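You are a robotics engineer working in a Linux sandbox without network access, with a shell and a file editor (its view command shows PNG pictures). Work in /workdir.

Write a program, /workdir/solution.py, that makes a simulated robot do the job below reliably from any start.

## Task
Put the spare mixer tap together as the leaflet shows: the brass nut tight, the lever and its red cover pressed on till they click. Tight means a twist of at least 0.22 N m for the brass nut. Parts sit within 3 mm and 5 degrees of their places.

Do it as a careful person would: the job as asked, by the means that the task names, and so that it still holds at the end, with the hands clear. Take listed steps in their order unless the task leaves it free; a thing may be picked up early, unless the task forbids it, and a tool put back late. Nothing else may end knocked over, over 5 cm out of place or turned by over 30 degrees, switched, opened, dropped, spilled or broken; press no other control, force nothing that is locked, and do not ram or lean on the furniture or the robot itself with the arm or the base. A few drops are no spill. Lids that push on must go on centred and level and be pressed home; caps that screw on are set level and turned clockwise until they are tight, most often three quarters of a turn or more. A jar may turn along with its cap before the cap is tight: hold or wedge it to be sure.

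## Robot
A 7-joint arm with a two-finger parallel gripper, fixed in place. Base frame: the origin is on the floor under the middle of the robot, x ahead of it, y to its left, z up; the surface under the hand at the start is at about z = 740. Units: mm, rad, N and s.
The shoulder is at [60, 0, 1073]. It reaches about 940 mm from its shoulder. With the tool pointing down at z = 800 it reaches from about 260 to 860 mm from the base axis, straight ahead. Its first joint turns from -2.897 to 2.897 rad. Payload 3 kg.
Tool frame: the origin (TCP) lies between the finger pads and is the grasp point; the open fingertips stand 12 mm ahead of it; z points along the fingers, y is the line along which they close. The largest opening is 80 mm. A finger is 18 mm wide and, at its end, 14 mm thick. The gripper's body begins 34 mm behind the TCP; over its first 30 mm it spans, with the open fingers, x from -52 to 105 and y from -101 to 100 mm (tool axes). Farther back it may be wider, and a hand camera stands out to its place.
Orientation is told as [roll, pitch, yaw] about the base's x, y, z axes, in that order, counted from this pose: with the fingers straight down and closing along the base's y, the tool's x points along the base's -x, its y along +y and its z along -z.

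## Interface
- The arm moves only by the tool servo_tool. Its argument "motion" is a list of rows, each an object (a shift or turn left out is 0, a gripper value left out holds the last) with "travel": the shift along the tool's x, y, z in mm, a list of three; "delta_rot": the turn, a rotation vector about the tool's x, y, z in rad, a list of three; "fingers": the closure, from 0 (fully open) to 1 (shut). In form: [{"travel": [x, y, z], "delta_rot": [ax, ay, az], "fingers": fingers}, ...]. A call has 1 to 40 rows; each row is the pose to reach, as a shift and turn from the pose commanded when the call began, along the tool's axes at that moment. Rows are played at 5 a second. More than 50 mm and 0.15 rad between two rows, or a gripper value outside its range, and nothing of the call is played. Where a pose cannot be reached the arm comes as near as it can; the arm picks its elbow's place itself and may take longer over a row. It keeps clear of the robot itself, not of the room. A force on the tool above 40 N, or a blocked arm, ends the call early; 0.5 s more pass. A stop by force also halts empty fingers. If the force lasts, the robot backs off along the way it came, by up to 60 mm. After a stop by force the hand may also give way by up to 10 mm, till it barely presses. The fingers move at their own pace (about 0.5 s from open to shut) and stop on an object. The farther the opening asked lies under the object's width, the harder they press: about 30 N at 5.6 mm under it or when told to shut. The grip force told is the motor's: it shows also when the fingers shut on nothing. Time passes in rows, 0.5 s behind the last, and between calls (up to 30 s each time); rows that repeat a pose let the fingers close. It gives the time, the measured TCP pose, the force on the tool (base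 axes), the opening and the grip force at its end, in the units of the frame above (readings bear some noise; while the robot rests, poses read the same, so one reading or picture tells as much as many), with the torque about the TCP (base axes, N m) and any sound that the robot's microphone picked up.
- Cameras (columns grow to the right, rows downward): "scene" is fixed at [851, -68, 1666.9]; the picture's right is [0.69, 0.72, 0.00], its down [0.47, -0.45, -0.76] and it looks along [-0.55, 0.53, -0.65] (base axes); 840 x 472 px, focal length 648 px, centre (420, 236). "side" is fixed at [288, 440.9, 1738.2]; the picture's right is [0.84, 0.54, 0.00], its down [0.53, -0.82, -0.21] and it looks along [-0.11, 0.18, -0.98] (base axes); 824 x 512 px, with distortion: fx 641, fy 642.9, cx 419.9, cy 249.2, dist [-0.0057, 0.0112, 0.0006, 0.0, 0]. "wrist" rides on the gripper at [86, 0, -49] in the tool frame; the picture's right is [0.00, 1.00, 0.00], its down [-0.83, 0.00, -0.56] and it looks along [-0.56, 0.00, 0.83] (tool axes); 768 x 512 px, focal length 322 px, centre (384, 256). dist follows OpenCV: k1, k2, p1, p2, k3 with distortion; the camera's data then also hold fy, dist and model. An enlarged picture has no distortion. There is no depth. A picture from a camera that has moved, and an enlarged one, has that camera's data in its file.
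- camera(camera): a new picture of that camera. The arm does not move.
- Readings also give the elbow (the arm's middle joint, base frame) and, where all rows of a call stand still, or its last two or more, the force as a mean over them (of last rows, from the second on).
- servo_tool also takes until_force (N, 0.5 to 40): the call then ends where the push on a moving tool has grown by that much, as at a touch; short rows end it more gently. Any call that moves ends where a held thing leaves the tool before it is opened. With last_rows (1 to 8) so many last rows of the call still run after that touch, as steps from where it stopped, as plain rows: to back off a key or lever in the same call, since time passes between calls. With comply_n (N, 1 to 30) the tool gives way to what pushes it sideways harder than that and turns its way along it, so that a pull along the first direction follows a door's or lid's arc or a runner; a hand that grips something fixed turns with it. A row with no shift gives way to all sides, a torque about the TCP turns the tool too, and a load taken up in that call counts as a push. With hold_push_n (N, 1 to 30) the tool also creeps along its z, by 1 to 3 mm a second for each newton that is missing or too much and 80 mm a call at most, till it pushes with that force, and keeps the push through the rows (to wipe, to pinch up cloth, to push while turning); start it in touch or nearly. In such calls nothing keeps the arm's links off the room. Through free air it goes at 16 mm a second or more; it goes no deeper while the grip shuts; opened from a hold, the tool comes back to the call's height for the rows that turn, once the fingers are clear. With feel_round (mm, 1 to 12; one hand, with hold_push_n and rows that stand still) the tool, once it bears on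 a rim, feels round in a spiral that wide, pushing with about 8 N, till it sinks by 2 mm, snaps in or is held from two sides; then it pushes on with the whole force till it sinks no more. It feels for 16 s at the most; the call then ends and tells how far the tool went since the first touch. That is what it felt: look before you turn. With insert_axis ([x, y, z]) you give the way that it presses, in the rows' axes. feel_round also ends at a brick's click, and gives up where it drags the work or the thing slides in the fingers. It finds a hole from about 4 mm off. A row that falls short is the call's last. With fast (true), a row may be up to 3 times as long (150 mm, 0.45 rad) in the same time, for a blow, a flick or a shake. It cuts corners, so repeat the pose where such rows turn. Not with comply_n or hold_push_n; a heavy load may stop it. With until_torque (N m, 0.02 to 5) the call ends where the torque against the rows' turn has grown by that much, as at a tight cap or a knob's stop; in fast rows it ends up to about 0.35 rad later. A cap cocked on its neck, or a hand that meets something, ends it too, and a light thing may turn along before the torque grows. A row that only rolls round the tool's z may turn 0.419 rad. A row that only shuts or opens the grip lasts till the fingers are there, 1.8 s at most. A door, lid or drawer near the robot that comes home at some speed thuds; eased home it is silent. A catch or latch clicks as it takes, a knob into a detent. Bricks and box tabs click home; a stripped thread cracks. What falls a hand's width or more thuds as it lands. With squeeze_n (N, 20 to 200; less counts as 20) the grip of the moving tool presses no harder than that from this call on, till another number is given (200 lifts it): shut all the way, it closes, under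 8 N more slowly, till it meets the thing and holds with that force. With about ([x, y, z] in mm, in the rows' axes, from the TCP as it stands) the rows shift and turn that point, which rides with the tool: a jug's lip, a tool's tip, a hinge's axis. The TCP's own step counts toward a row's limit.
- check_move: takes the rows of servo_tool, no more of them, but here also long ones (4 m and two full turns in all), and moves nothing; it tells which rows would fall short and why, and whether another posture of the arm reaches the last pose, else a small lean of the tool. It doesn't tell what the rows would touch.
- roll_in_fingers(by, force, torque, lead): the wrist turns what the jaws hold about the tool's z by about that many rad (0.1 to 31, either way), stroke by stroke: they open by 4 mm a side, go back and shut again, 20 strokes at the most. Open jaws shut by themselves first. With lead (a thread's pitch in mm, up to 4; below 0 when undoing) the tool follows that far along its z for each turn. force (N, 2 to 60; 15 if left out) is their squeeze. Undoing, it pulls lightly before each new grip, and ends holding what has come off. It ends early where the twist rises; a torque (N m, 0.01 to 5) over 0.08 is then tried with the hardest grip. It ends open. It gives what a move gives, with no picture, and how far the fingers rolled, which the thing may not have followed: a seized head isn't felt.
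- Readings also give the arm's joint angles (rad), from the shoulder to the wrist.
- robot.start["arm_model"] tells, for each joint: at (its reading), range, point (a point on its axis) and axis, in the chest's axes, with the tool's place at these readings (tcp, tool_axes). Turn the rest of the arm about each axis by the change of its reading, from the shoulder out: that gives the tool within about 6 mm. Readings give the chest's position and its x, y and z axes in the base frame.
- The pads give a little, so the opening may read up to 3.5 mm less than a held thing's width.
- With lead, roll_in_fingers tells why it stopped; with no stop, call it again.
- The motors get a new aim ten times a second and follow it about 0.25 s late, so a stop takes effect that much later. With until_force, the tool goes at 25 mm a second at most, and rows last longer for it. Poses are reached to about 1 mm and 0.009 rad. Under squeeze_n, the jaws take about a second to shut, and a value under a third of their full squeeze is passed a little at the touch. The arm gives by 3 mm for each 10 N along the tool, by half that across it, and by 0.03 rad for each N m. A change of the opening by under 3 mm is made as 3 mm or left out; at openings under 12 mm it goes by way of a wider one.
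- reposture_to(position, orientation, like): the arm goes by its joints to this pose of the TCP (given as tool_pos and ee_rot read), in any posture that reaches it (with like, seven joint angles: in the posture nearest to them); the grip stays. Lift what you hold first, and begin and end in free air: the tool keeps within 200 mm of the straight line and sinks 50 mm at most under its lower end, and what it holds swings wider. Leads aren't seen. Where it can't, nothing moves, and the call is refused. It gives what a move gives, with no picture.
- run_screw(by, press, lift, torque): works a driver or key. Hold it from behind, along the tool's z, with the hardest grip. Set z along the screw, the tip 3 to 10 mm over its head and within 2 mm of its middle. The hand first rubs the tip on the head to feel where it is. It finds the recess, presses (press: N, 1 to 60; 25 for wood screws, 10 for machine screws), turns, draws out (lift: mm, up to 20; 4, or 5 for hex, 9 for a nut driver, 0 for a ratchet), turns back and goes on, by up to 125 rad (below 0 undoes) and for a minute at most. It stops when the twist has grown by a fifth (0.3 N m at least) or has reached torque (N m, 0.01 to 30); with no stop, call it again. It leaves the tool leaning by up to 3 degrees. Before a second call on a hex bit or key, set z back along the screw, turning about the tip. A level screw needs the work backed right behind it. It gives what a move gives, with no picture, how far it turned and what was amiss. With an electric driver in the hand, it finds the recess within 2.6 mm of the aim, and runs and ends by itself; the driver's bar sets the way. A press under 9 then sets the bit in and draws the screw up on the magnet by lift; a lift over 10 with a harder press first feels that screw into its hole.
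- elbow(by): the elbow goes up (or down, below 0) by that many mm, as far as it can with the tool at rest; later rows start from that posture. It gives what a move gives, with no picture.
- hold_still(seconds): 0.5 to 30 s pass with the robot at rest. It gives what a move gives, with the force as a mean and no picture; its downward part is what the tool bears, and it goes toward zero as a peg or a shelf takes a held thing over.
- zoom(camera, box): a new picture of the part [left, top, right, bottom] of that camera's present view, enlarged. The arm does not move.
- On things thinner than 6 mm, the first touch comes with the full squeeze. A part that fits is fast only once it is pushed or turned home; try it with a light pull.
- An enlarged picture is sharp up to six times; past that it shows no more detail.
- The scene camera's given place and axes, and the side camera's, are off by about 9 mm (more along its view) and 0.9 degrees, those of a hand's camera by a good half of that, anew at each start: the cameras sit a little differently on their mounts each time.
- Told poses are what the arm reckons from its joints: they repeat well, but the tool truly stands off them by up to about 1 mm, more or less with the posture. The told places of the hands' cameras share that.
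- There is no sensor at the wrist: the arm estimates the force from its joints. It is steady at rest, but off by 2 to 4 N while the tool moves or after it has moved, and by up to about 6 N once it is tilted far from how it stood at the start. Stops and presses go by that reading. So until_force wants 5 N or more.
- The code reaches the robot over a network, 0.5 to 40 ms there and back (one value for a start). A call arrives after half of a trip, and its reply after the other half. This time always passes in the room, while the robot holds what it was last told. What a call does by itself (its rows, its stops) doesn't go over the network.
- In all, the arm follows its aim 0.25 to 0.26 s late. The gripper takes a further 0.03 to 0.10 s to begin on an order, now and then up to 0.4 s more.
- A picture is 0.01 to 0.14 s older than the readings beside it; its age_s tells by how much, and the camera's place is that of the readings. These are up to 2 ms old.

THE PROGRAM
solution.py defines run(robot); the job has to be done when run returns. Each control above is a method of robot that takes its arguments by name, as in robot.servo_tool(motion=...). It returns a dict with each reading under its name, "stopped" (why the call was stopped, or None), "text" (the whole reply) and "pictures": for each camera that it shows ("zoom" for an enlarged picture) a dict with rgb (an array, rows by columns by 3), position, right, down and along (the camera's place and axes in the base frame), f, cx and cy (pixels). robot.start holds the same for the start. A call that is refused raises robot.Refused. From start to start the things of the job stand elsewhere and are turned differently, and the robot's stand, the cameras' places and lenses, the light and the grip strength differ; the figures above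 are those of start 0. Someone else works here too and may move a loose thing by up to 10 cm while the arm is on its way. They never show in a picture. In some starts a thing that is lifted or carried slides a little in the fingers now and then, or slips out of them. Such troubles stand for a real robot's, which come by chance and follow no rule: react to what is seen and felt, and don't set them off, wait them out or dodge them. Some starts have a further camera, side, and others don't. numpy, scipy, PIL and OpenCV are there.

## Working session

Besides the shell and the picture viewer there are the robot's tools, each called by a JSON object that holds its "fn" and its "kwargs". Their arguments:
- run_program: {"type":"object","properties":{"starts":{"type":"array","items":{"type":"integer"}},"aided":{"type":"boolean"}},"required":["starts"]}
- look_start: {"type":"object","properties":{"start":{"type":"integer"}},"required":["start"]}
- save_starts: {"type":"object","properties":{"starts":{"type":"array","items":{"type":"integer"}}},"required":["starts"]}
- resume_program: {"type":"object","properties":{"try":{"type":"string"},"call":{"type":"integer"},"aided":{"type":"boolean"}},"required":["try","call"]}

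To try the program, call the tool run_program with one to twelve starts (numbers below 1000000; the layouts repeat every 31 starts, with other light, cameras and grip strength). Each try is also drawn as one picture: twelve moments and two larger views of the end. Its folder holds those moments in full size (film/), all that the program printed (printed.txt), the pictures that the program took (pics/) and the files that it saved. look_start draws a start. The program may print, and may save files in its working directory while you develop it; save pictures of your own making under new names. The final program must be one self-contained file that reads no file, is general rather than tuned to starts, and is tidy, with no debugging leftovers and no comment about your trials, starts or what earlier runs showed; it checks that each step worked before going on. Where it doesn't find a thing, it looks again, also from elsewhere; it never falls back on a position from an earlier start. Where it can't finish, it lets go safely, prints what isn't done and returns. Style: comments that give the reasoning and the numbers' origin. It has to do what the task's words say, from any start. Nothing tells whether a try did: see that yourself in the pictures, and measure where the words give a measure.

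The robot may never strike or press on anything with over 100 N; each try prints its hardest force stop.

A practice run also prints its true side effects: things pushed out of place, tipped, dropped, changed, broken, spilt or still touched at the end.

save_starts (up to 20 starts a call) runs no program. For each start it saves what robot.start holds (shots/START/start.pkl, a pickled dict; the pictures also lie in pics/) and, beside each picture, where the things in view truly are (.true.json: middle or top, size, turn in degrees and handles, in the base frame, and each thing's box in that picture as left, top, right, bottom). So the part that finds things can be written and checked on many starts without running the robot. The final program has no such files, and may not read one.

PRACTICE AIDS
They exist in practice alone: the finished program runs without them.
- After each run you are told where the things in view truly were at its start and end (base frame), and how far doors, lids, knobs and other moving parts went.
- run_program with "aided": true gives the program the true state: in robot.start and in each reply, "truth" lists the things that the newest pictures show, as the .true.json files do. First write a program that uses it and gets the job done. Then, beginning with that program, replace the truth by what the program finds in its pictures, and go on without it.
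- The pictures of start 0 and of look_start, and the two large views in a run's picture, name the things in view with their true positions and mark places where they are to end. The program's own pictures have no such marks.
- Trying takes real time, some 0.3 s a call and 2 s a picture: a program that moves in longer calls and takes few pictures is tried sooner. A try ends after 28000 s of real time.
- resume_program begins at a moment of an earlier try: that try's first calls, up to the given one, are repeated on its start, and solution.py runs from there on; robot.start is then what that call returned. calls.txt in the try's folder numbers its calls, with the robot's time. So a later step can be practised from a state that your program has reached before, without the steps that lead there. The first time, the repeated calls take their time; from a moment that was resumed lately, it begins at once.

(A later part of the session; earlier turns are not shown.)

```bash
cd /workdir; ls; ls src runs shots; wc -l src/*.py; cat src/a_base.py src/b_shapes.py
```

```text
dev.py
he0.npy
he9.npy
mont.py
pics
runs
shots
solution.py
src
start0
t1.py
t10.py
t11.py
t12.py
t2.py
t3.py
t4.py
t5.py
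t6.py
t7.py
t8.py
t9.py
tab.py
runs:
002_start0
003_start0
004_start9
005_start9

shots:
0
1
10
11
12
13
14
15
2
3
4
5
6
7
8
9

src:
a_base.py
b_shapes.py
c_vision.py
d_find0.py
e1.py
e2.py
e3.py
xlib.py
  110 src/a_base.py
  214 src/b_shapes.py
  257 src/c_vision.py
   14 src/d_find0.py
   15 src/e1.py
   23 src/e2.py
   23 src/e3.py
   45 src/xlib.py
  701 total
"""Puts the spare mixer tap together as its leaflet shows.

All measuring is done with the hand camera. Colours tell roughly where a part is; the edges of a model of
the part then tell its pose to a fraction of a millimetre. Lengths are in mm, angles in rad, forces in N.
"""
import itertools

import cv2
import numpy as np
from scipy.ndimage import gaussian_filter1d, maximum_filter
from scipy.spatial.transform import Rotation
from scipy.stats import norm, qmc

TABLE = 740.0                       # height of the bench, as the task gives it
X, Y, Z = np.eye(3)


class Trouble(Exception):
    """A step did not work out; the text says what."""


# ---------------------------------------------------------------------------------------------- geometry

def unit(v):
    v = np.asarray(v, float)
    return v / (np.linalg.norm(v, axis=-1, keepdims=True) + 1e-12)


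def turn(vector):
    return Rotation.from_rotvec(vector).as_matrix()


def turn_of(matrix):
    return Rotation.from_matrix(matrix).as_rotvec()


def heading(v):
    return float(np.arctan2(v[1], v[0]))


def level(angle):
    return np.array([np.cos(angle), np.sin(angle), 0.0])


def wrap(angle):
    return (angle + np.pi) % (2 * np.pi) - np.pi


def angle_between(a, b):
    return float(np.arccos(np.clip(unit(a) @ unit(b), -1, 1)))


def turn_onto(a, b):
    """The smallest turn that takes direction a to direction b."""
    axis = np.cross(a, b)
    if np.linalg.norm(axis) < 1e-9:
        axis = np.cross(a, X if abs(unit(a)[0]) < 0.9 else Y)
    return turn(unit(axis) * angle_between(a, b))


def ramp(value, low, high):
    return np.clip((value - low) / (high - low), 0, 1)


class Pose:
    """A rigid placement. Called with points, it places them."""

    def __init__(self, R=np.eye(3), t=(0, 0, 0)):
        self.R, self.t = np.array(R, float), np.array(t, float)

    def __call__(self, points):
        return np.asarray(points, float) @ self.R.T + self.t

    def __matmul__(self, other):
        return Pose(self.R @ other.R, self(other.t))

    def inv(self):
        return Pose(self.R.T, -self.t @ self.R)

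    def shifted(self, by):
        return Pose(self.R, self.t + by)

    def twisted(self, twist):
        """Shifted by twist[:3] and turned about its own origin by twist[3:]."""
        return Pose(turn(twist[3:6]) @ self.R, self.t + twist[:3])

    def toward(self, other, share):
        return self.twisted(share * np.r_[other.t - self.t, turn_of(other.R @ self.R.T)])

    @property
    def axis(self):
        return self.R[:, 2]

    @property
    def tilt(self):
        return angle_between(self.axis, Z)

    @property
    def yaw(self):
        return heading(self.R[:, 0])


def standing(place, yaw=0.0):
    return Pose(turn(Z * yaw), place)


def fingers_down(yaw):
    """Tool axes with the fingers straight down; the hand camera then looks along the heading `yaw`."""
    return turn(Z * yaw) @ np.diag([-1.0, 1.0, -1.0])


# ------------------------------------------------------------------------------------------------ shapes

class Turned:
    """A solid of revolution.

    `outline` runs (radius, height) from the bottom outward, up and back in. `rims` are the indices of the
    corners that show as a crisp circle.
    """
    CELL = 0.25

    def __init__(self, outline, stuff, rims=(), at=(0, 0, 0), axis=Z):
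        self.outline, self.stuff, self.rims = np.array(outline, float), stuff, rims
        self.frame = Pose(turn_onto(Z, axis), at)
        self.low = self.outline[:, 1].min()
        cells = (self.outline - [0, self.low]) / self.CELL
        self.section = np.zeros(np.ceil(cells.max(0)[::-1]).astype(int) + 2, np.uint8)
        cv2.fillPoly(self.section, [np.round(cells).astype(np.int32)], 1)

    def faces(self):
        """Each piece of the outline with its outward normal, as (radial, axial)."""
        for a, b in zip(self.outline, np.roll(self.outline, -1, 0)):
            if a[0] + b[0] > 0:
                yield a, b, unit([b[1] - a[1], a[0] - b[0]])

    def holds(self, points):
        q = self.frame.inv()(points)
        col = np.round(np.hypot(q[..., 0], q[..., 1]) / self.CELL).astype(int)
        row = np.round((q[..., 2] - self.low) / self.CELL).astype(int)
        rows, cols = self.section.shape
        return (row >= 0) & (self.section[np.clip(row, 0, rows - 1), np.minimum(col, cols - 1)] > 0)

    def skin(self, step):
        points, normals = [], []
        for a, b, n in self.faces():
            count = max(1, round(np.linalg.norm(b - a) / step))
            for r, h in a + np.outer((np.arange(count) + 0.5) / count, b - a):
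                out = ring(max(6, round(2 * np.pi * r / step)))
                points.append(r * out + h * Z)
                normals.append(n[0] * out + n[1] * Z)
        return self.frame(np.vstack(points)), np.vstack(normals) @ self.frame.R.T

    def edges(self, eye, up, step):
        """Points on the edges that a camera at `eye` may see, and the edges' directions there."""
        eye, up = self.frame.inv()(eye), up @ self.frame.R
        points, along = [np.zeros((0, 3))], [np.zeros((0, 3))]
        for r, h in self.outline[list(self.rims)]:
            out = ring(max(16, round(2 * np.pi * r / step)))
            points.append(r * out + h * Z)
            along.append(np.cross(Z, out))
        for a, b, n in self.faces():
            length = np.linalg.norm(b - a)
            if n[0] < 0.9 or length < 4:
                continue
            out = ring(360)
            normals = n[0] * out + n[1] * Z
            to_eye = unit(eye - (a[0] + b[0]) / 2 * out - (a[1] + b[1]) / 2 * Z)
            facing = (normals * to_eye).sum(1)
            lines = np.sign(facing) != np.sign(np.roll(facing, 1))
            if self.stuff == 'chrome':
                # Chrome mirrors the bench below the horizon and the room above it. That border is sharper
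                # than the outline. The bench's edge lies about 0.1 rad under the true horizon.
                rise = (2 * facing[:, None] * normals - to_eye) @ up + 0.1
                lines |= (np.sign(rise) != np.sign(np.roll(rise, 1))) & (facing > 0.25) & (abs(up[2]) < 0.6)
            count = max(2, round(length / step))
            profile = a + np.outer((np.arange(count) + 0.5) / count, b - a)
            for o in out[lines]:
                points.append(np.outer(profile[:, 0], o) + np.outer(profile[:, 1], Z))
                along.append(np.tile(unit((b - a)[0] * o + (b - a)[1] * Z), (count, 1)))
        return self.frame(np.vstack(points)), np.vstack(along) @ self.frame.R.T


class Block:
    """A box between two corners. Of its edges only those round its top are taken as crisp."""

    def __init__(self, low, high, stuff, frame=Pose(), rounding=0.0):
        self.half = (np.array(high, float) - low) / 2
        self.frame = frame @ Pose(t=np.array(low) + self.half)
        self.stuff, self.rounding = stuff, rounding

    def holds(self, points):
        return (abs(self.frame.inv()(points)) < self.half - 0.3 * self.rounding).all(-1)

    def distance(self, points):
        beyond = abs(self.frame.inv()(points)) - self.half
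        return np.linalg.norm(np.maximum(beyond, 0), axis=-1) + np.minimum(beyond.max(-1), 0)

    def skin(self, step):
        points, normals = [], []
        for k, side in itertools.product(range(3), (-1, 1)):
            ticks = [np.linspace(-h, h, max(2, round(2 * h / step) + 1)) for h in self.half]
            ticks[k] = [side * self.half[k]]
            points.append(np.stack(np.meshgrid(*ticks), -1).reshape(-1, 3))
            normals.append(np.tile(side * np.eye(3)[k], (len(points[-1]), 1)))
        return self.frame(np.vstack(points)), np.vstack(normals) @ self.frame.R.T

    def edges(self, eye, up, step):
        corners = (self.half - 0.3 * self.rounding) * [[-1, -1, 1], [1, -1, 1], [1, 1, 1], [-1, 1, 1]]
        return Lines(self.frame(np.stack([corners, np.roll(corners, -1, 0)], 1))).edges(eye, up, step)


class Lines:
    """Straight edges without a body."""

    def __init__(self, ends):
        self.ends = np.array(ends, float)

    def holds(self, points):
        return np.zeros(points.shape[:-1], bool)

    def edges(self, eye, up, step):
        points, along = [], []
        for a, b in self.ends:
            count = max(2, round(np.linalg.norm(b - a) / step))
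            points.append(a + np.outer((np.arange(count) + 0.5) / count, b - a))
            along.append(np.tile(unit(b - a), (count, 1)))
        return np.vstack(points), np.vstack(along)


def ring(count):
    angles = np.arange(count) * 2 * np.pi / count
    return np.c_[np.cos(angles), np.sin(angles), np.zeros(count)]


def rod(start, end, radius, stuff):
    span = np.array(end, float) - start
    length = np.linalg.norm(span)
    return Turned([(0, 0), (radius, 0), (radius, length), (0, length)], stuff, at=start, axis=span)


def washer(inner, outer, height, stuff):
    return Turned([(inner, 0), (outer, 0), (outer, height), (inner, height)], stuff, rims=(0, 1, 2, 3))


class Shape:
    """A rigid thing made of solids, with points spread over its surface."""
    SIGHT = np.r_[0.9:12:0.9, 12:60:2.4, 60:160:5]       # where a line of sight is tested for cover

    def __init__(self, *solids, step=3.0):
        self.solids = solids
        bodies = [s for s in solids if not isinstance(s, Lines)]
        skins = [s.skin(step) for s in bodies]
        points, normals = (np.vstack(v) for v in zip(*skins))
        stuff = np.concatenate([[s.stuff] * len(p) for s, (p, _) in zip(bodies, skins)])
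        bare = ~self.holds(points + 0.8 * normals)
        self.points, self.normals, self.stuff = points[bare], normals[bare], stuff[bare]
        self.middle = (self.points.min(0) + self.points.max(0)) / 2

    def holds(self, points):
        return np.any([s.holds(points) for s in self.solids], 0)

    def hides(self, points, eye):
        return self.holds(points[:, None] + unit(eye - points)[:, None] * self.SIGHT[:, None]).any(1)

    def edges(self, eye, up, step):
        points, along = (np.vstack(v) for v in zip(*[s.edges(eye, up, step) for s in self.solids]))
        seen = ~self.hides(points, eye)
        return points[seen], along[seen]


# The kit's sizes were measured with the hand camera. Each part's origin is the middle of its bottom face,
# z is up as it sits in the tap, and the spout's pipe and the lever's handle point along -x.
PLATE_TOP, POST_TOP = 10.0, 115.0
BODY = Shape(
    Turned([(0, PLATE_TOP), (20.5, PLATE_TOP), (20.5, 99), (20.5, 114), (19.6, POST_TOP), (18.4, POST_TOP),
            (18.2, 85), (0, 85)], 'brass', rims=(2, 4, 5)),
    Block((-49.3, -49.3, 0), (49.3, 49.3, PLATE_TOP), 'dark', rounding=1.0),
    Block((-71.3, -12, 0), (-49, 12, 1.7), 'chrome'), Block((49, -12, 0), (71.3, 12, 1.7), 'chrome'), step=4.0)

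SHAPES = {
    'base seal': Shape(washer(21.5, 28.6, 5, 'black')),
    'plinth ring': Shape(Turned([(21.3, 0), (29.6, 0), (28.3, 14), (21.3, 14)], 'chrome', rims=(1, 2, 3))),
    'slip ring': Shape(washer(21.1, 28.2, 5, 'white')),
    'spout': Shape(
        Turned([(21.1, 0), (27.5, 0), (27.5, 55), (21.1, 55)], 'chrome', rims=(0, 1, 2, 3)),
        rod((-26, 0, 26), (-143, 0, 76.5), 9.8, 'chrome'), rod((-143, 0, 76.5), (-158, 0, 76), 9.8, 'chrome'),
        rod((-158, 0, 76), (-164, 0, 63), 9.8, 'chrome'), rod((-164, 0, 63), (-164, 0, 50), 9.8, 'chrome'),
        Turned([(0, 40), (11.5, 40), (11.5, 51), (0, 51)], 'chrome', rims=(1, 2), at=(-164, 0, 0))),
    'cartridge': Shape(
        Turned([(0, 0), (16, 0), (17.4, 1.5), (17.4, 34), (0, 34)], 'blue', rims=(2, 3)),
        Turned([(0, 34), (11.5, 34), (11.5, 49), (10.5, 50), (0, 50)], 'white', rims=(1, 2)),
        Turned([(0, 50), (4.5, 50), (4.5, 67), (3.5, 68), (0, 68)], 'white', rims=(1, 3)), step=2.0),
    'brass nut': Shape(Turned([(21, 0), (25, 0), (25, 16), (24.2, 17), (12.4, 17), (12.4, 12), (21, 12)],
                              'brass', rims=(0, 1, 3, 4, 5))),
    'dome cover': Shape(Turned([(26.5, 0), (29, 0), (29, 24), (27.5, 29), (24, 33), (18.5, 35.3), (12.7, 36),
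                                (12.7, 33), (22, 31), (26.5, 24)], 'chrome', rims=(0, 1, 6))),
    'lever': Shape(
        Turned([(0, 0), (21.4, 0), (21.4, 23), (18.1, 26), (0, 26)], 'chrome', rims=(1, 2, 3)),
        Turned([(0, 26), (3.7, 26), (3.7, 31), (2.7, 32), (0, 32)], 'brass', rims=(3,)),
        Block((-80, -9, -6.5), (0, 9, 0), 'chrome', Pose(turn(Y * 0.19), (-18, 0, 21)), rounding=2.0), step=2.5),
    'red cover': Shape(Turned([(0, 0), (9, 0), (9, 9.7), (6, 13), (0, 13)], 'red', rims=(1, 2, 3)), step=2.0),
}


def finger_edges(opening):
    """The crisp edges of both fingers as the hand camera sees them, in the tool frame."""
    ends = np.array([[(7.6, 1.5, 10.3), (7.6, 13, 10.3)],         # outline of the tip
                     [(8.4, 9.3, -5), (7.7, 9.6, 8.5)],           # black pad against white finger
                     [(-8.7, 0.8, -5.7), (-8.7, 7.3, -5.7)],      # far edge of the pad's back
                     [(-8.7, 0, -5), (-8.7, 0, 0)],               # far edge of the pad's face
                     [(-7.5, 8.1, -5.9), (7, 8.1, -5.9)]])        # pad's back against the finger
    ends = ends + [0, opening / 2, 0]
    return Lines(np.vstack([ends, ends * [1, -1, 1]]))


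def finger_blocks(opening):
    """Pads and shanks of both fingers in the tool frame: 18 wide, 14 thick, ending 12 past the TCP."""
    blocks = []
    for side in (1, -1):
        for inner, outer, half, back, front in ((0, 14.5, 9, -7, 12), (8, 26, 10.5, -36, -7)):
            y = sorted(side * (opening / 2 + np.array([inner, outer])))
            blocks.append(Block((-half, y[0], back), (half, y[1], front), 'black'))
    return blocks
```

```bash
cd /workdir; cat src/c_vision.py src/d_find0.py; cat t12.py; cat src/xlib.py; cat dev.py mont.py
```

```text
# ---------------------------------------------------------------------------------------------- pictures

# The hand camera's place in the tool frame as the task gives it: columns are right, down and along.
MOUNT = Pose(turn(Y * -0.598) @ np.array([[0, -1, 0], [1, 0, 0], [0, 0, 1]]), (85.8, 0, -49))


def log_colours(rgb, blur):
    """Brightness, warmth (red over blue) and greenness. Light and colour cast only add constants to these."""
    c = np.log(cv2.GaussianBlur(rgb.astype(np.float32), (0, 0), blur) + 8)
    return np.dstack([c[..., :2].mean(2), c[..., 0] - c[..., 2], c[..., 1] - (c[..., 0] + c[..., 2]) / 2])


def bench_colour(rgb):
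    c = log_colours(rgb, 1.0).reshape(-1, 3)
    wood = (c[:, 0] > 4.2) & (abs(c[:, 1] - 0.8) < 0.4) & (abs(c[:, 2] - 0.07) < 0.1)
    return np.median(c[wood], 0) if wood.mean() > 0.03 else None


def stuff_map(colours, stuff):
    """How much each pixel looks like the material, from 0 to 1. Colours are counted from the bench's.

    Measured (warmth, greenness): grey (-0.5, -0.04), brass (0.8 and more, 0.35), red (0.6, -0.55),
    blue (-1.5, -0.1), teal (-0.9, 0.4). Dark wood has the bench's hue and is 0.7 to 0.9 darker.
    """
    light, warm, green = np.moveaxis(colours, -1, 0)
    if stuff in ('chrome', 'white', 'black'):
        grey = ramp(warm, -0.17, -0.33) * ramp(warm, -1.05, -0.85) * ramp(abs(green + 0.04), 0.22, 0.14)
        return grey * {'chrome': ramp(light, -1.3, -0.8), 'white': ramp(light, -0.25, 0.15),
                       'black': ramp(light, -0.35, -0.7)}[stuff]
    if stuff == 'brass':
        return ramp(green, 0.09, 0.18) * ramp(warm, 0.05, 0.3)
    if stuff == 'red':
        return ramp(green, -0.18, -0.32) * ramp(warm, -0.2, 0.05)
    if stuff == 'blue':
        return ramp(warm, -0.85, -1.1) * ramp(green, 0.15, 0.03)
    if stuff == 'teal':
        return ramp(green, 0.1, 0.2) * ramp(warm, -0.3, -0.5)
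    wood = ramp(warm, -0.35, -0.2) * ramp(warm, 0.7, 0.5) * ramp(abs(green + 0.02), 0.18, 0.1)
    dark = np.maximum(ramp(light, -0.4, -0.65), ramp(green, -0.02, -0.045) * ramp(light, -0.05, -0.25))
    return wood * (dark if stuff == 'dark' else 1 - dark)


class View:
    """A picture and its camera. For the hand camera, `mount` replaces the told place on the gripper."""

    def __init__(self, picture, bench, mount=None, opening=80.0):
        self.rgb = picture['rgb']
        self.focal = picture['f']
        self.centre = np.array([picture['cx'], picture['cy']]) - 0.5
        axes = Rotation.from_matrix(np.c_[picture['right'], picture['down'], picture['along']]).as_matrix()
        self.camera = Pose(axes, picture['position'])
        self.colours = (log_colours(self.rgb, 0.8) - bench).astype(np.float32)
        self.maps = {}
        self.fingers = []
        if mount is not None:
            self.tool = self.camera @ MOUNT.inv()
            self.camera = self.tool @ mount
            self.fingers = finger_blocks(opening)

    def project(self, points):
        q = self.camera.inv()(points)
        return self.centre + self.focal * q[..., :2] / np.maximum(q[..., 2:], 1e-3)

    def open_pixels(self):
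        """1 where the picture shows the room, 0 where a finger is in the way."""
        if 'open' not in self.maps:
            mask = np.ones(self.rgb.shape[:2], np.float32)
            for block in self.fingers:
                corners = block.frame((block.half + 0.5) * list(itertools.product((-1, 1), repeat=3)))
                outline = cv2.convexHull(self.project(self.tool(corners)).astype(np.int32))
                cv2.fillConvexPoly(mask, outline, 0)
            self.maps['open'] = mask
        return self.maps['open']

    def read(self, image, points):
        """The image's values where the points fall, 0 outside of it."""
        pixels = np.clip(self.project(points), -9, 9999).astype(np.float32).reshape(-1, 2)
        count = len(pixels)
        pixels = np.resize(pixels, (count // 1024 + 1, 1024, 2))     # remap takes no very long rows
        values = cv2.remap(image, pixels, None, cv2.INTER_LINEAR).reshape((-1,) + image.shape[2:])
        return values[:count].reshape(points.shape[:-1] + image.shape[2:])

    def likeness(self, stuff, points):
        if stuff not in self.maps:
            self.maps[stuff] = stuff_map(self.colours, stuff).astype(np.float32)
        return self.read(self.maps[stuff], points)

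    def shows(self, points):
        """Which points fall inside the picture with no finger in front of them."""
        pixels = self.project(points)
        seen = ((pixels > 3) & (pixels < np.array(self.rgb.shape[1::-1]) - 4)).all(-1)
        if self.fingers:
            near, eye = self.tool.inv()(points), self.tool.inv()(self.camera.t)
            path = eye + unit(near - eye)[:, None] * np.arange(60.0, 130.0, 2.0)[:, None]
            before = np.arange(60.0, 130.0, 2.0) < np.linalg.norm(near - eye, axis=1)[:, None] - 1
            seen &= ~(np.any([b.holds(path) for b in self.fingers], 0) & before).any(1)
        return seen


def shared_likeness(views, stuff, points):
    """The likeness at points in space, as a mean over the views that show them."""
    shown = [v.read(v.open_pixels(), points) for v in views]
    total = sum(v.likeness(stuff, points) * s for v, s in zip(views, shown))
    return total / np.maximum(sum(shown), min(len(views), 1.5))


# ------------------------------------------------------------------------------------------ edge fitting

TRIALS = norm.ppf(qmc.Halton(6, seed=0).random(3000) * 0.998 + 0.001)


class Clues:
    """The edges that one view shows near a model's edges.

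    For each model point, `across` is the direction that crosses its edge in the picture, and `strength`
    tells how sharp a step in colour lies at each of the `offsets` (mm) along that direction.
    """

    def __init__(self, view, points, along, reach):
        self.view, self.points = view, points
        self.across = unit(np.cross(points - view.camera.t, along))
        self.offsets = np.linspace(-reach, reach, 81)
        pixel = np.linalg.norm(points.mean(0) - view.camera.t) / view.focal if len(points) else 1.0
        self.pixel = pixel
        if not len(points):
            self.strength = np.zeros((0, 81))
            return
        line = points[:, None] + self.across[:, None] * self.offsets[:, None]
        # Three parallel scans, so that grain and edges that run another way count for little.
        scans = [view.read(view.colours, line + (along * k * max(pixel, 0.35))[:, None]) for k in (-2, 0, 2)]
        colours = np.mean(scans, 0) * [1.0, 1.5, 2.0]               # shadows change brightness but not hue
        step = self.offsets[1] - self.offsets[0]
        blur = max(0.8 * step, 0.7 * pixel, 0.1)
        slope = np.linalg.norm(gaussian_filter1d(colours, blur / step, axis=1, order=1, mode='nearest'), axis=2)
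        jump = slope * 2.5 * np.hypot(blur, pixel) / step
        inside = view.read(np.ones(view.rgb.shape[:2], np.float32), line) > 0.99
        self.strength = jump * (maximum_filter(~inside, (1, 9)) == 0)

    def peaks(self, count=4):
        """Offsets and weights of the sharpest steps at each point."""
        s = self.strength
        before, at, after = s[:, :-2], s[:, 1:-1], s[:, 2:]
        height = np.where((at > before) & (at >= after), at, 0)
        where = self.offsets[1:-1] + (self.offsets[1] - self.offsets[0]) * np.clip(
            0.5 * (after - before) / np.maximum(2 * at - before - after, 1e-6), -0.5, 0.5)
        best = np.argsort(-height, 1)[:, :count]
        height = np.take_along_axis(height, best, 1)
        return np.take_along_axis(where, best, 1), height ** 2 / (height ** 2 + 0.2 ** 2)

    def by_thing(self, origin):
        """How a twist of the thing about `origin` moves each point across its edge."""
        return np.c_[self.across, np.cross(self.points - origin, self.across)]

    def by_camera(self):
        """The same for a twist of the camera in its own axes."""
        R = self.view.camera.R
        return -self.by_thing(self.view.camera.t) @ np.kron(np.eye(2), R)

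    def matched(self, within):
        where, weight = self.peaks()
        return (weight * (abs(where) < max(within, 1.2 * self.pixel))).max(1, initial=0)


def gather(view, shape, pose, reach, others=()):
    """Clues for a shape at a pose. `others` are (shape, pose) of things that may stand before it."""
    size = np.ptp(shape.points, axis=0).max()
    points, along = shape.edges(pose.inv()(view.camera.t), Z @ pose.R, min(max(size / 40, 0.8), 2.5))
    points, along = pose(points), along @ pose.R.T
    seen = view.shows(points)
    for other, place in others:
        seen &= ~other.hides(place.inv()(points), place.inv()(view.camera.t))
    return Clues(view, points[seen], along[seen], reach)


def best_twist(effect, clues, spread, offset, reach):
    """The change of the unknowns that lays the most model points on edges.

    `effect` tells how each unknown moves each point, `spread` is each unknown's expected size and `offset`
    how far it has moved already. Many trial changes are scored; the best are polished by least squares.
    """
    where, weight = (np.vstack(v) for v in zip(*[c.peaks() for c in clues]))
    if len(where) < 12:
        return np.zeros(len(spread))
    effect, offset = effect * spread, offset / spread
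    grid = np.linspace(-reach, reach, 61)
    table = (weight[..., None] * np.exp(-0.5 * ((where[..., None] - grid) / (reach / 7)) ** 2)).max(1)
    table[:, [0, -1]] = 0
    # Trials spread as the unknowns do, but no wider than the scans reach.
    shaping = np.linalg.inv(np.linalg.cholesky(
        np.eye(len(spread)) + effect[:, :6].T.dot(effect[:, :6]).trace() * 0 + effect.T @ effect / len(effect) / (0.3 * reach) ** 2))
    trials = np.zeros((len(TRIALS), len(spread)))
    trials[1:, :6] = TRIALS[1:] * np.linspace(0.3, 1.2, len(TRIALS) - 1)[:, None]
    trials = trials @ shaping
    some = np.arange(0, len(effect), max(1, len(effect) // 300))
    cells = np.clip(np.rint((trials @ effect[some].T / reach + 1) * 30).astype(int), 0, 60)
    trials = trials[np.r_[0, np.argsort(-table[some, cells].sum(1))[:10]]]
    pixel = max(c.pixel for c in clues)
    stiffness = 12 / len(effect) ** 0.5 / 12        # points along one edge share their errors
    for width in np.maximum(reach * np.array([0.25, 0.2, 0.15, 0.12, 0.1, 0.08, 0.06]), max(0.7 * pixel, 0.12)):
        miss = where - (trials @ effect.T)[..., None]
        pull = weight * np.exp(-0.5 * (miss / width) ** 2)
        score = pull.max(2).sum(1) * stiffness - 0.1 * ((trials + offset) ** 2).sum(1)
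        pull = pull / (pull.sum(2, keepdims=True) + 0.3) * stiffness / width ** 2
        normal = np.einsum('tn,ni,nj->tij', pull.sum(2), effect, effect, optimize=True) + np.eye(len(spread))
        trials = trials + np.linalg.solve(normal, ((pull * miss).sum(2) @ effect - trials - offset)[..., None])[..., 0]
    return trials[np.argmax(score)] * spread


def fit(views, shape, pose, spread, axes=np.eye(3), reach=8.0, others=()):
    """Lays a shape's edges on the views' edges. Gives the pose and the share of the edges that was found.

    `spread` is how far the given pose may be off: three shifts and three turns along `axes`. With several
    views each may be off sideways by 0.002 rad, as the arm's own error differs from posture to posture.
    """
    to_world = np.kron(np.eye(2), axes)
    loose = 2 * len(views) if len(views) > 1 else 0
    spread = np.r_[np.maximum(spread, [0.01] * 3 + [1e-4] * 3), [0.002] * loose]
    offset = np.zeros(len(spread))
    cameras = [v.camera for v in views]
    floor = max(1.0, 4 * max(np.linalg.norm(pose.t - v.camera.t) / v.focal for v in views))
    for reach in np.maximum(reach * np.array([1, 0.7, 0.4, 0.2, 0.1]), floor):
        clues = [gather(v, shape, pose, reach, others) for v in views]
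        effect = [np.c_[c.by_thing(pose.t) @ to_world, np.zeros((len(c.points), loose))] for c in clues]
        for k in range(loose // 2):
            effect[k][:, 6 + 2 * k:8 + 2 * k] = clues[k].by_camera()[:, 3:5]
        change = best_twist(np.vstack(effect), clues, spread, offset, reach)
        offset += change
        pose = pose.twisted(to_world @ change[:6])
        for k in range(loose // 2):
            views[k].camera = cameras[k] @ Pose(turn(np.r_[offset[6 + 2 * k:8 + 2 * k], 0]))
    found = np.concatenate([gather(v, shape, pose, floor, others).matched(0.45) for v in views])
    for view, camera in zip(views, cameras):
        view.camera = camera
    return pose, float(found.sum() / max(len(found), 30))


def colour_match(views, shape, pose, others=()):
    """The share of the shape's surface that has the right colour in the views; None if too little shows."""
    likes = []
    for view in views:
        eye = pose.inv()(view.camera.t)
        to_eye = unit(eye - shape.points)
        facing = (shape.normals * to_eye).sum(1)
        mirrored_up = (2 * facing[:, None] * shape.normals - to_eye) @ (Z @ pose.R)
        # Chrome looks grey only where it mirrors the room, not the bench.
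        index = np.flatnonzero((facing > 0.25) & ((shape.stuff != 'chrome') | (mirrored_up > 0.15)))
        index = index[::max(1, len(index) // 250)]
        points = pose(shape.points[index])
        seen = view.shows(points) & ~shape.hides(shape.points[index], eye)
        for other, place in others:
            seen &= ~other.hides(place.inv()(points), place.inv()(view.camera.t))
        if seen.sum() >= max(6, 0.25 * len(index)):
            likes.append(np.concatenate([view.likeness(s, points[seen & (shape.stuff[index] == s)])
                                         for s in set(shape.stuff[index][seen])]).mean())
    return float(np.mean(likes)) if likes else None


def post_candidates(views, centre, radius):
    """Places where a tall brass tube stands on a dark plate, the likeliest first."""
    ticks = np.arange(-radius, radius + 1, 6.0)
    floor = np.stack(np.meshgrid(centre[0] + ticks, centre[1] + ticks, [TABLE], indexing='ij'), -1)[:, :, 0]

    def mean(stuff, offsets):
        return np.mean([shared_likeness(views, stuff, floor + o) for o in offsets], 0)

    tube = mean('brass', [h * Z + o for h in (20, 45, 70, 95, 110) for o in ring(3) * 10])
    score = tube * (0.5 + mean('dark', ring(12) * 38 + PLATE_TOP * Z)) - mean('brass', ring(12) * 60 + 60 * Z)
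    score[np.linalg.norm(floor[..., :2], axis=-1) > 900] = 0          # beyond the arm: the leaflet's drawings
    peaks = (score == maximum_filter(score, 15)) & (score > 0.35)
    return floor[peaks][np.argsort(-score[peaks])], np.sort(-score[peaks])
import pickle,time
exec(''.join(open(f'src/{n}.py').read() for n in ('a_base','b_shapes','c_vision','d_find0')))
np.set_printoptions(suppress=True,precision=2,linewidth=200)
for s in range(16):
    p=pickle.load(open(f'shots/{s}/start.pkl','rb'))['pictures']['scene']; t=time.time()
    v=View(p,bench_colour(p['rgb'])); c,sc=post_candidates([v],[300,300],900); print(s,c[:3,:2].tolist(),sc[:3],round(time.time()-t,1))
import numpy as np, cv2, pickle, time
from scipy.spatial.transform import Rotation as Rot
R0=np.diag([-1.,1,-1])
def rpy(r): return Rot.from_euler('xyz',r).as_matrix()@R0
def down(yaw,pitch=0,roll=0): return rpy([roll,pitch,yaw])
class X:
    def __init__(s,robot):
        s.r=robot; s.log=[]; s.n=0; s.take(robot.start)
    def take(s,r):
        s.last=r
        if 'tool_pos' in r:
            s.p=np.array(r['tool_pos'],float); s.R=rpy(r['ee_rot']); s.q=r['joint angles']
        return r
    def rows(s,p,R,step=40,rstep=0.13,hold=1,fingers=None):
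        d=s.R.T@(np.array(p,float)-s.p); w=Rot.from_matrix(s.R.T@R).as_rotvec()
        n=int(max(1,np.ceil(np.linalg.norm(d)/step),np.ceil(np.linalg.norm(w)/rstep)))
        rows=[dict(travel=(d*k/n).tolist(),delta_rot=(w*k/n).tolist()) for k in list(range(1,n+1))+[n]*hold]
        if fingers is not None:
            for x in rows: x['fingers']=fingers
        return rows
    def go(s,p,R=None,step=40,rstep=0.13,hold=1,fingers=None,**k):
        R=s.R if R is None else R
        r=s.take(s.r.servo_tool(motion=s.rows(p,R,step,rstep,hold,fingers),**k))
        print('go',np.round(p,1),'->',r['tool_pos'],r['ee_rot'],'F',r['wrist_force'],'T',r['wrist_torque'],'w',r['gripper_width'],r['gripper_force'],'stop',r['stopped'],'q',r['joint angles'],list(r.get('pictures',{})),[l for l in r['text'].split('\n') if 'sound' in l or 'heard' in l])
        return r
    def grip(s,f,n=3,**k):
        r=s.take(s.r.servo_tool(motion=[dict(fingers=f)]*n,**k))
        print('grip',f,r['gripper_width'],r['gripper_force'],r['wrist_force'],r['stopped']);return r
    def pic(s,box=None,cam='wrist',tag=''):
        r=s.r.camera(camera=cam) if box is None else s.r.zoom(camera=cam,box=[int(b) for b in box])
        pic=r['pictures'][cam if box is None else 'zoom']
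        d=dict(pic); d.update(tag=tag,p=s.p.copy(),R=s.R.copy(),truth=r.get('truth'),cam=cam,w=s.last.get('gripper_width'))
        s.log.append(d); return d
    def campose(s):
        c=np.array([86,0,-49.]); A=np.array([[0,1,0],[-.8264,0,-.563],[-.563,0,.8264]])
        return s.p+s.R@c, A@s.R.T
    def zoomat(s,P,rad,tag=''):
        c,A=s.campose(); v=A@(np.array(P)-c); u=384+322*v[0]/v[2]; w=256+322*v[1]/v[2]
        h=max(322*rad/v[2],43); h=min(h,255)
        u=np.clip(u,1.5*h,768-1.5*h); w=np.clip(w,h,512-h)
        return s.pic([u-1.5*h,w-h,u+1.5*h,w+h],tag=tag)
    def lookat(s,P,yaw,dist,pitch=0,off=0):
        R=down(yaw,pitch); a=R@np.array([-np.sin(.598+off),0,np.cos(.598+off)])
        s.go(np.array(P)-a*dist-R@np.array([86,0,-49.]),R,hold=2)
    def save(s): pickle.dump(s.log,open('log.pkl','wb'))
import numpy as np, cv2, pickle
from scipy.spatial.transform import Rotation as Rot
from scipy.optimize import least_squares
from mont import mont
def camof(d,he):
    A=np.array([d['right'],d['down'],d['along']],float); u,_,vt=np.linalg.svd(A); A=u@vt
    if d.get('cam','wrist')!='wrist' or he is None: return np.array(d['position'],float),A
    return np.array(d['position'])+A.T@he[:3], Rot.from_rotvec(he[3:6]).as_matrix()@A
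def proj(d,he,P):
    c,A=camof(d,he); v=(np.asarray(P,float)-c)@A.T
    return np.stack([d['cx']-.5+d['f']*v[...,0]/v[...,2],d['cy']-.5+d['f']*v[...,1]/v[...,2]],-1)
def ray(d,he,uv):
    c,A=camof(d,he); uv=np.asarray(uv,float)
    v=np.stack([(uv[...,0]+.5-d['cx'])/d['f'],(uv[...,1]+.5-d['cy'])/d['f'],np.ones(uv.shape[:-1])],-1)@A
    return c,v/np.linalg.norm(v,axis=-1,keepdims=True)
def onz(d,he,uv,z):
    c,v=ray(d,he,uv); return c+v*((z-c[2])/v[...,2])[...,None]
def tri(obs,he):
    M=0;b=0
    for d,uv in obs:
        c,v=ray(d,he,uv); Q=np.eye(3)-np.outer(v,v); M=M+Q; b=b+Q@c
    P=np.linalg.solve(M,b)
    return P,[np.round(proj(d,he,P)-uv,1) for d,uv in obs]
def sift_he(L):
    sift=cv2.SIFT_create(contrastThreshold=0.02); F=[sift.detectAndCompute(cv2.cvtColor(d['rgb'],cv2.COLOR_RGB2GRAY),None) for d in L]
    pairs=[]
    for i in range(len(L)):
        for j in range(i):
            if np.linalg.norm(L[i]['position']-L[j]['position'])<30 or F[i][1] is None or F[j][1] is None or len(F[j][1])<2: continue
            m=[a for a,b in cv2.BFMatcher().knnMatch(F[i][1],F[j][1],2) if a.distance<0.7*b.distance]
            if len(m)>5: pairs.append((i,j,np.array([F[i][0][a.queryIdx].pt for a in m]),np.array([F[j][0][a.trainIdx].pt for a in m])))
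    def res(he):
        o=[]
        for i,j,a,b in pairs:
            c1,v1=ray(L[i],he,a); c2,v2=ray(L[j],he,b); n=np.cross(v1,v2); n/=np.linalg.norm(n,axis=1)[:,None]; o.append(n@(c1-c2))
        return np.concatenate(o+[he[:3]/5*.4,he[3:]/.01*.4])
    he=np.zeros(6)
    for s in (3,1,.4): he=least_squares(res,he,loss='cauchy',f_scale=s,x_scale=[1,1,1,.003,.003,.003]).x
    r=res(he); print(len(r),np.median(abs(r)),np.mean(abs(r)<1),[(i,j,len(a)) for i,j,a,b in pairs]); return he
def chan(rgb,blur=1.0):
    c=np.log(cv2.GaussianBlur(rgb.astype(np.float32),(0,0),blur)+12)
    return np.dstack([c.mean(2),1.2*(c[...,0]-c[...,2]),1.5*(c[...,1]-.5*(c[...,0]+c[...,2]))])
def search(d,uv,n,w):
    if 'ch' not in d: d['ch']=chan(d['rgb'])
    s=np.arange(-w-1,w+1.01,.5); q=(uv[:,None]+n[:,None]*s[None,:,None]).astype(np.float32)
    v=cv2.remap(d['ch'],q[...,0],q[...,1],cv2.INTER_LINEAR,borderMode=cv2.BORDER_REPLICATE)
    g=np.linalg.norm(v[:,2:]-v[:,:-2],axis=2); s=s[1:-1]
    k=np.argmax((g*np.exp(-.5*(s/w)**2))[:,1:-1],1)+1; i=np.arange(len(k))
    a,b,c=g[i,k-1],g[i,k],g[i,k+1]; ok=(b>=a)&(b>=c)&(b>.02)&(uv[:,0]>3)&(uv[:,1]>3)&(uv[:,0]<d['rgb'].shape[1]-4)&(uv[:,1]<d['rgb'].shape[0]-4)
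    return s[k]+.25*(a-c)/np.minimum(a-2*b+c,-1e-6)*ok,ok,b
def fitcurves(items,x0,hefun=None,he=None,ws=(8,5,3,2,2),prior=None,xs=None):
    """items: (view, fun(x)->points (N,3) along a curve)"""
    x=np.array(x0,float); H=(lambda x:he) if hefun is None else hefun
    for w in ws:
        cor=[]
        for d,f in items:
            uv=proj(d,H(x),f(x)); t=np.gradient(uv,axis=0); n=t[:,::-1]*[1,-1]; n/=np.linalg.norm(n,axis=1)[:,None]+1e-9
            s,ok,g=search(d,uv,n,w); cor.append((d,f,uv+n*s[:,None],n,ok))
        def res(x,each=False):
            o=[(((proj(d,H(x),f(x))-e)*n).sum(1))[ok] for d,f,e,n,ok in cor]
            if each: return o
            return np.concatenate(o+([prior(x)] if prior else [])+[(x-x0)*1e-3])
        x=least_squares(res,x,loss='cauchy',f_scale=max(.5,w/4),x_scale=xs if xs is not None else 1.).x
    return x,[(len(r),round(float(np.median(r)),2),round(float(np.median(abs(r))),2)) if len(r) else None for r in res(x,True)]
def circ(c,r,a0=0,a1=360,n=90):
    a=np.radians(np.linspace(a0,a1,n)); return np.array(c)+r*np.stack([np.cos(a),np.sin(a),0*a],1)
def draw(im,uv,col=(0,255,0),k=1):
    for p in uv:
        if np.all(abs(p)<5000): cv2.circle(im,(int(round((p[0]+.5)*k*16-8)),int(round((p[1]+.5)*k*16-8))),10,col,-1,cv2.LINE_AA,4)
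import sys,pickle
from PIL import Image, ImageDraw
def mont(ims,out,cols=2,size=(768,512),labels=None):
    W,H=size; rows=(len(ims)+cols-1)//cols
    m=Image.new('RGB',(cols*W,rows*H))
    for i,im in enumerate(ims):
        if not isinstance(im,Image.Image): im=Image.open(im).convert('RGB') if isinstance(im,str) else Image.fromarray(im)
        im=im.resize((W,H),Image.LANCZOS)
        if labels: ImageDraw.Draw(im).text((4,4),str(labels[i]),fill=(255,255,0))
        m.paste(im,((i%cols)*W,(i//cols)*H))
    m.save(out)
```

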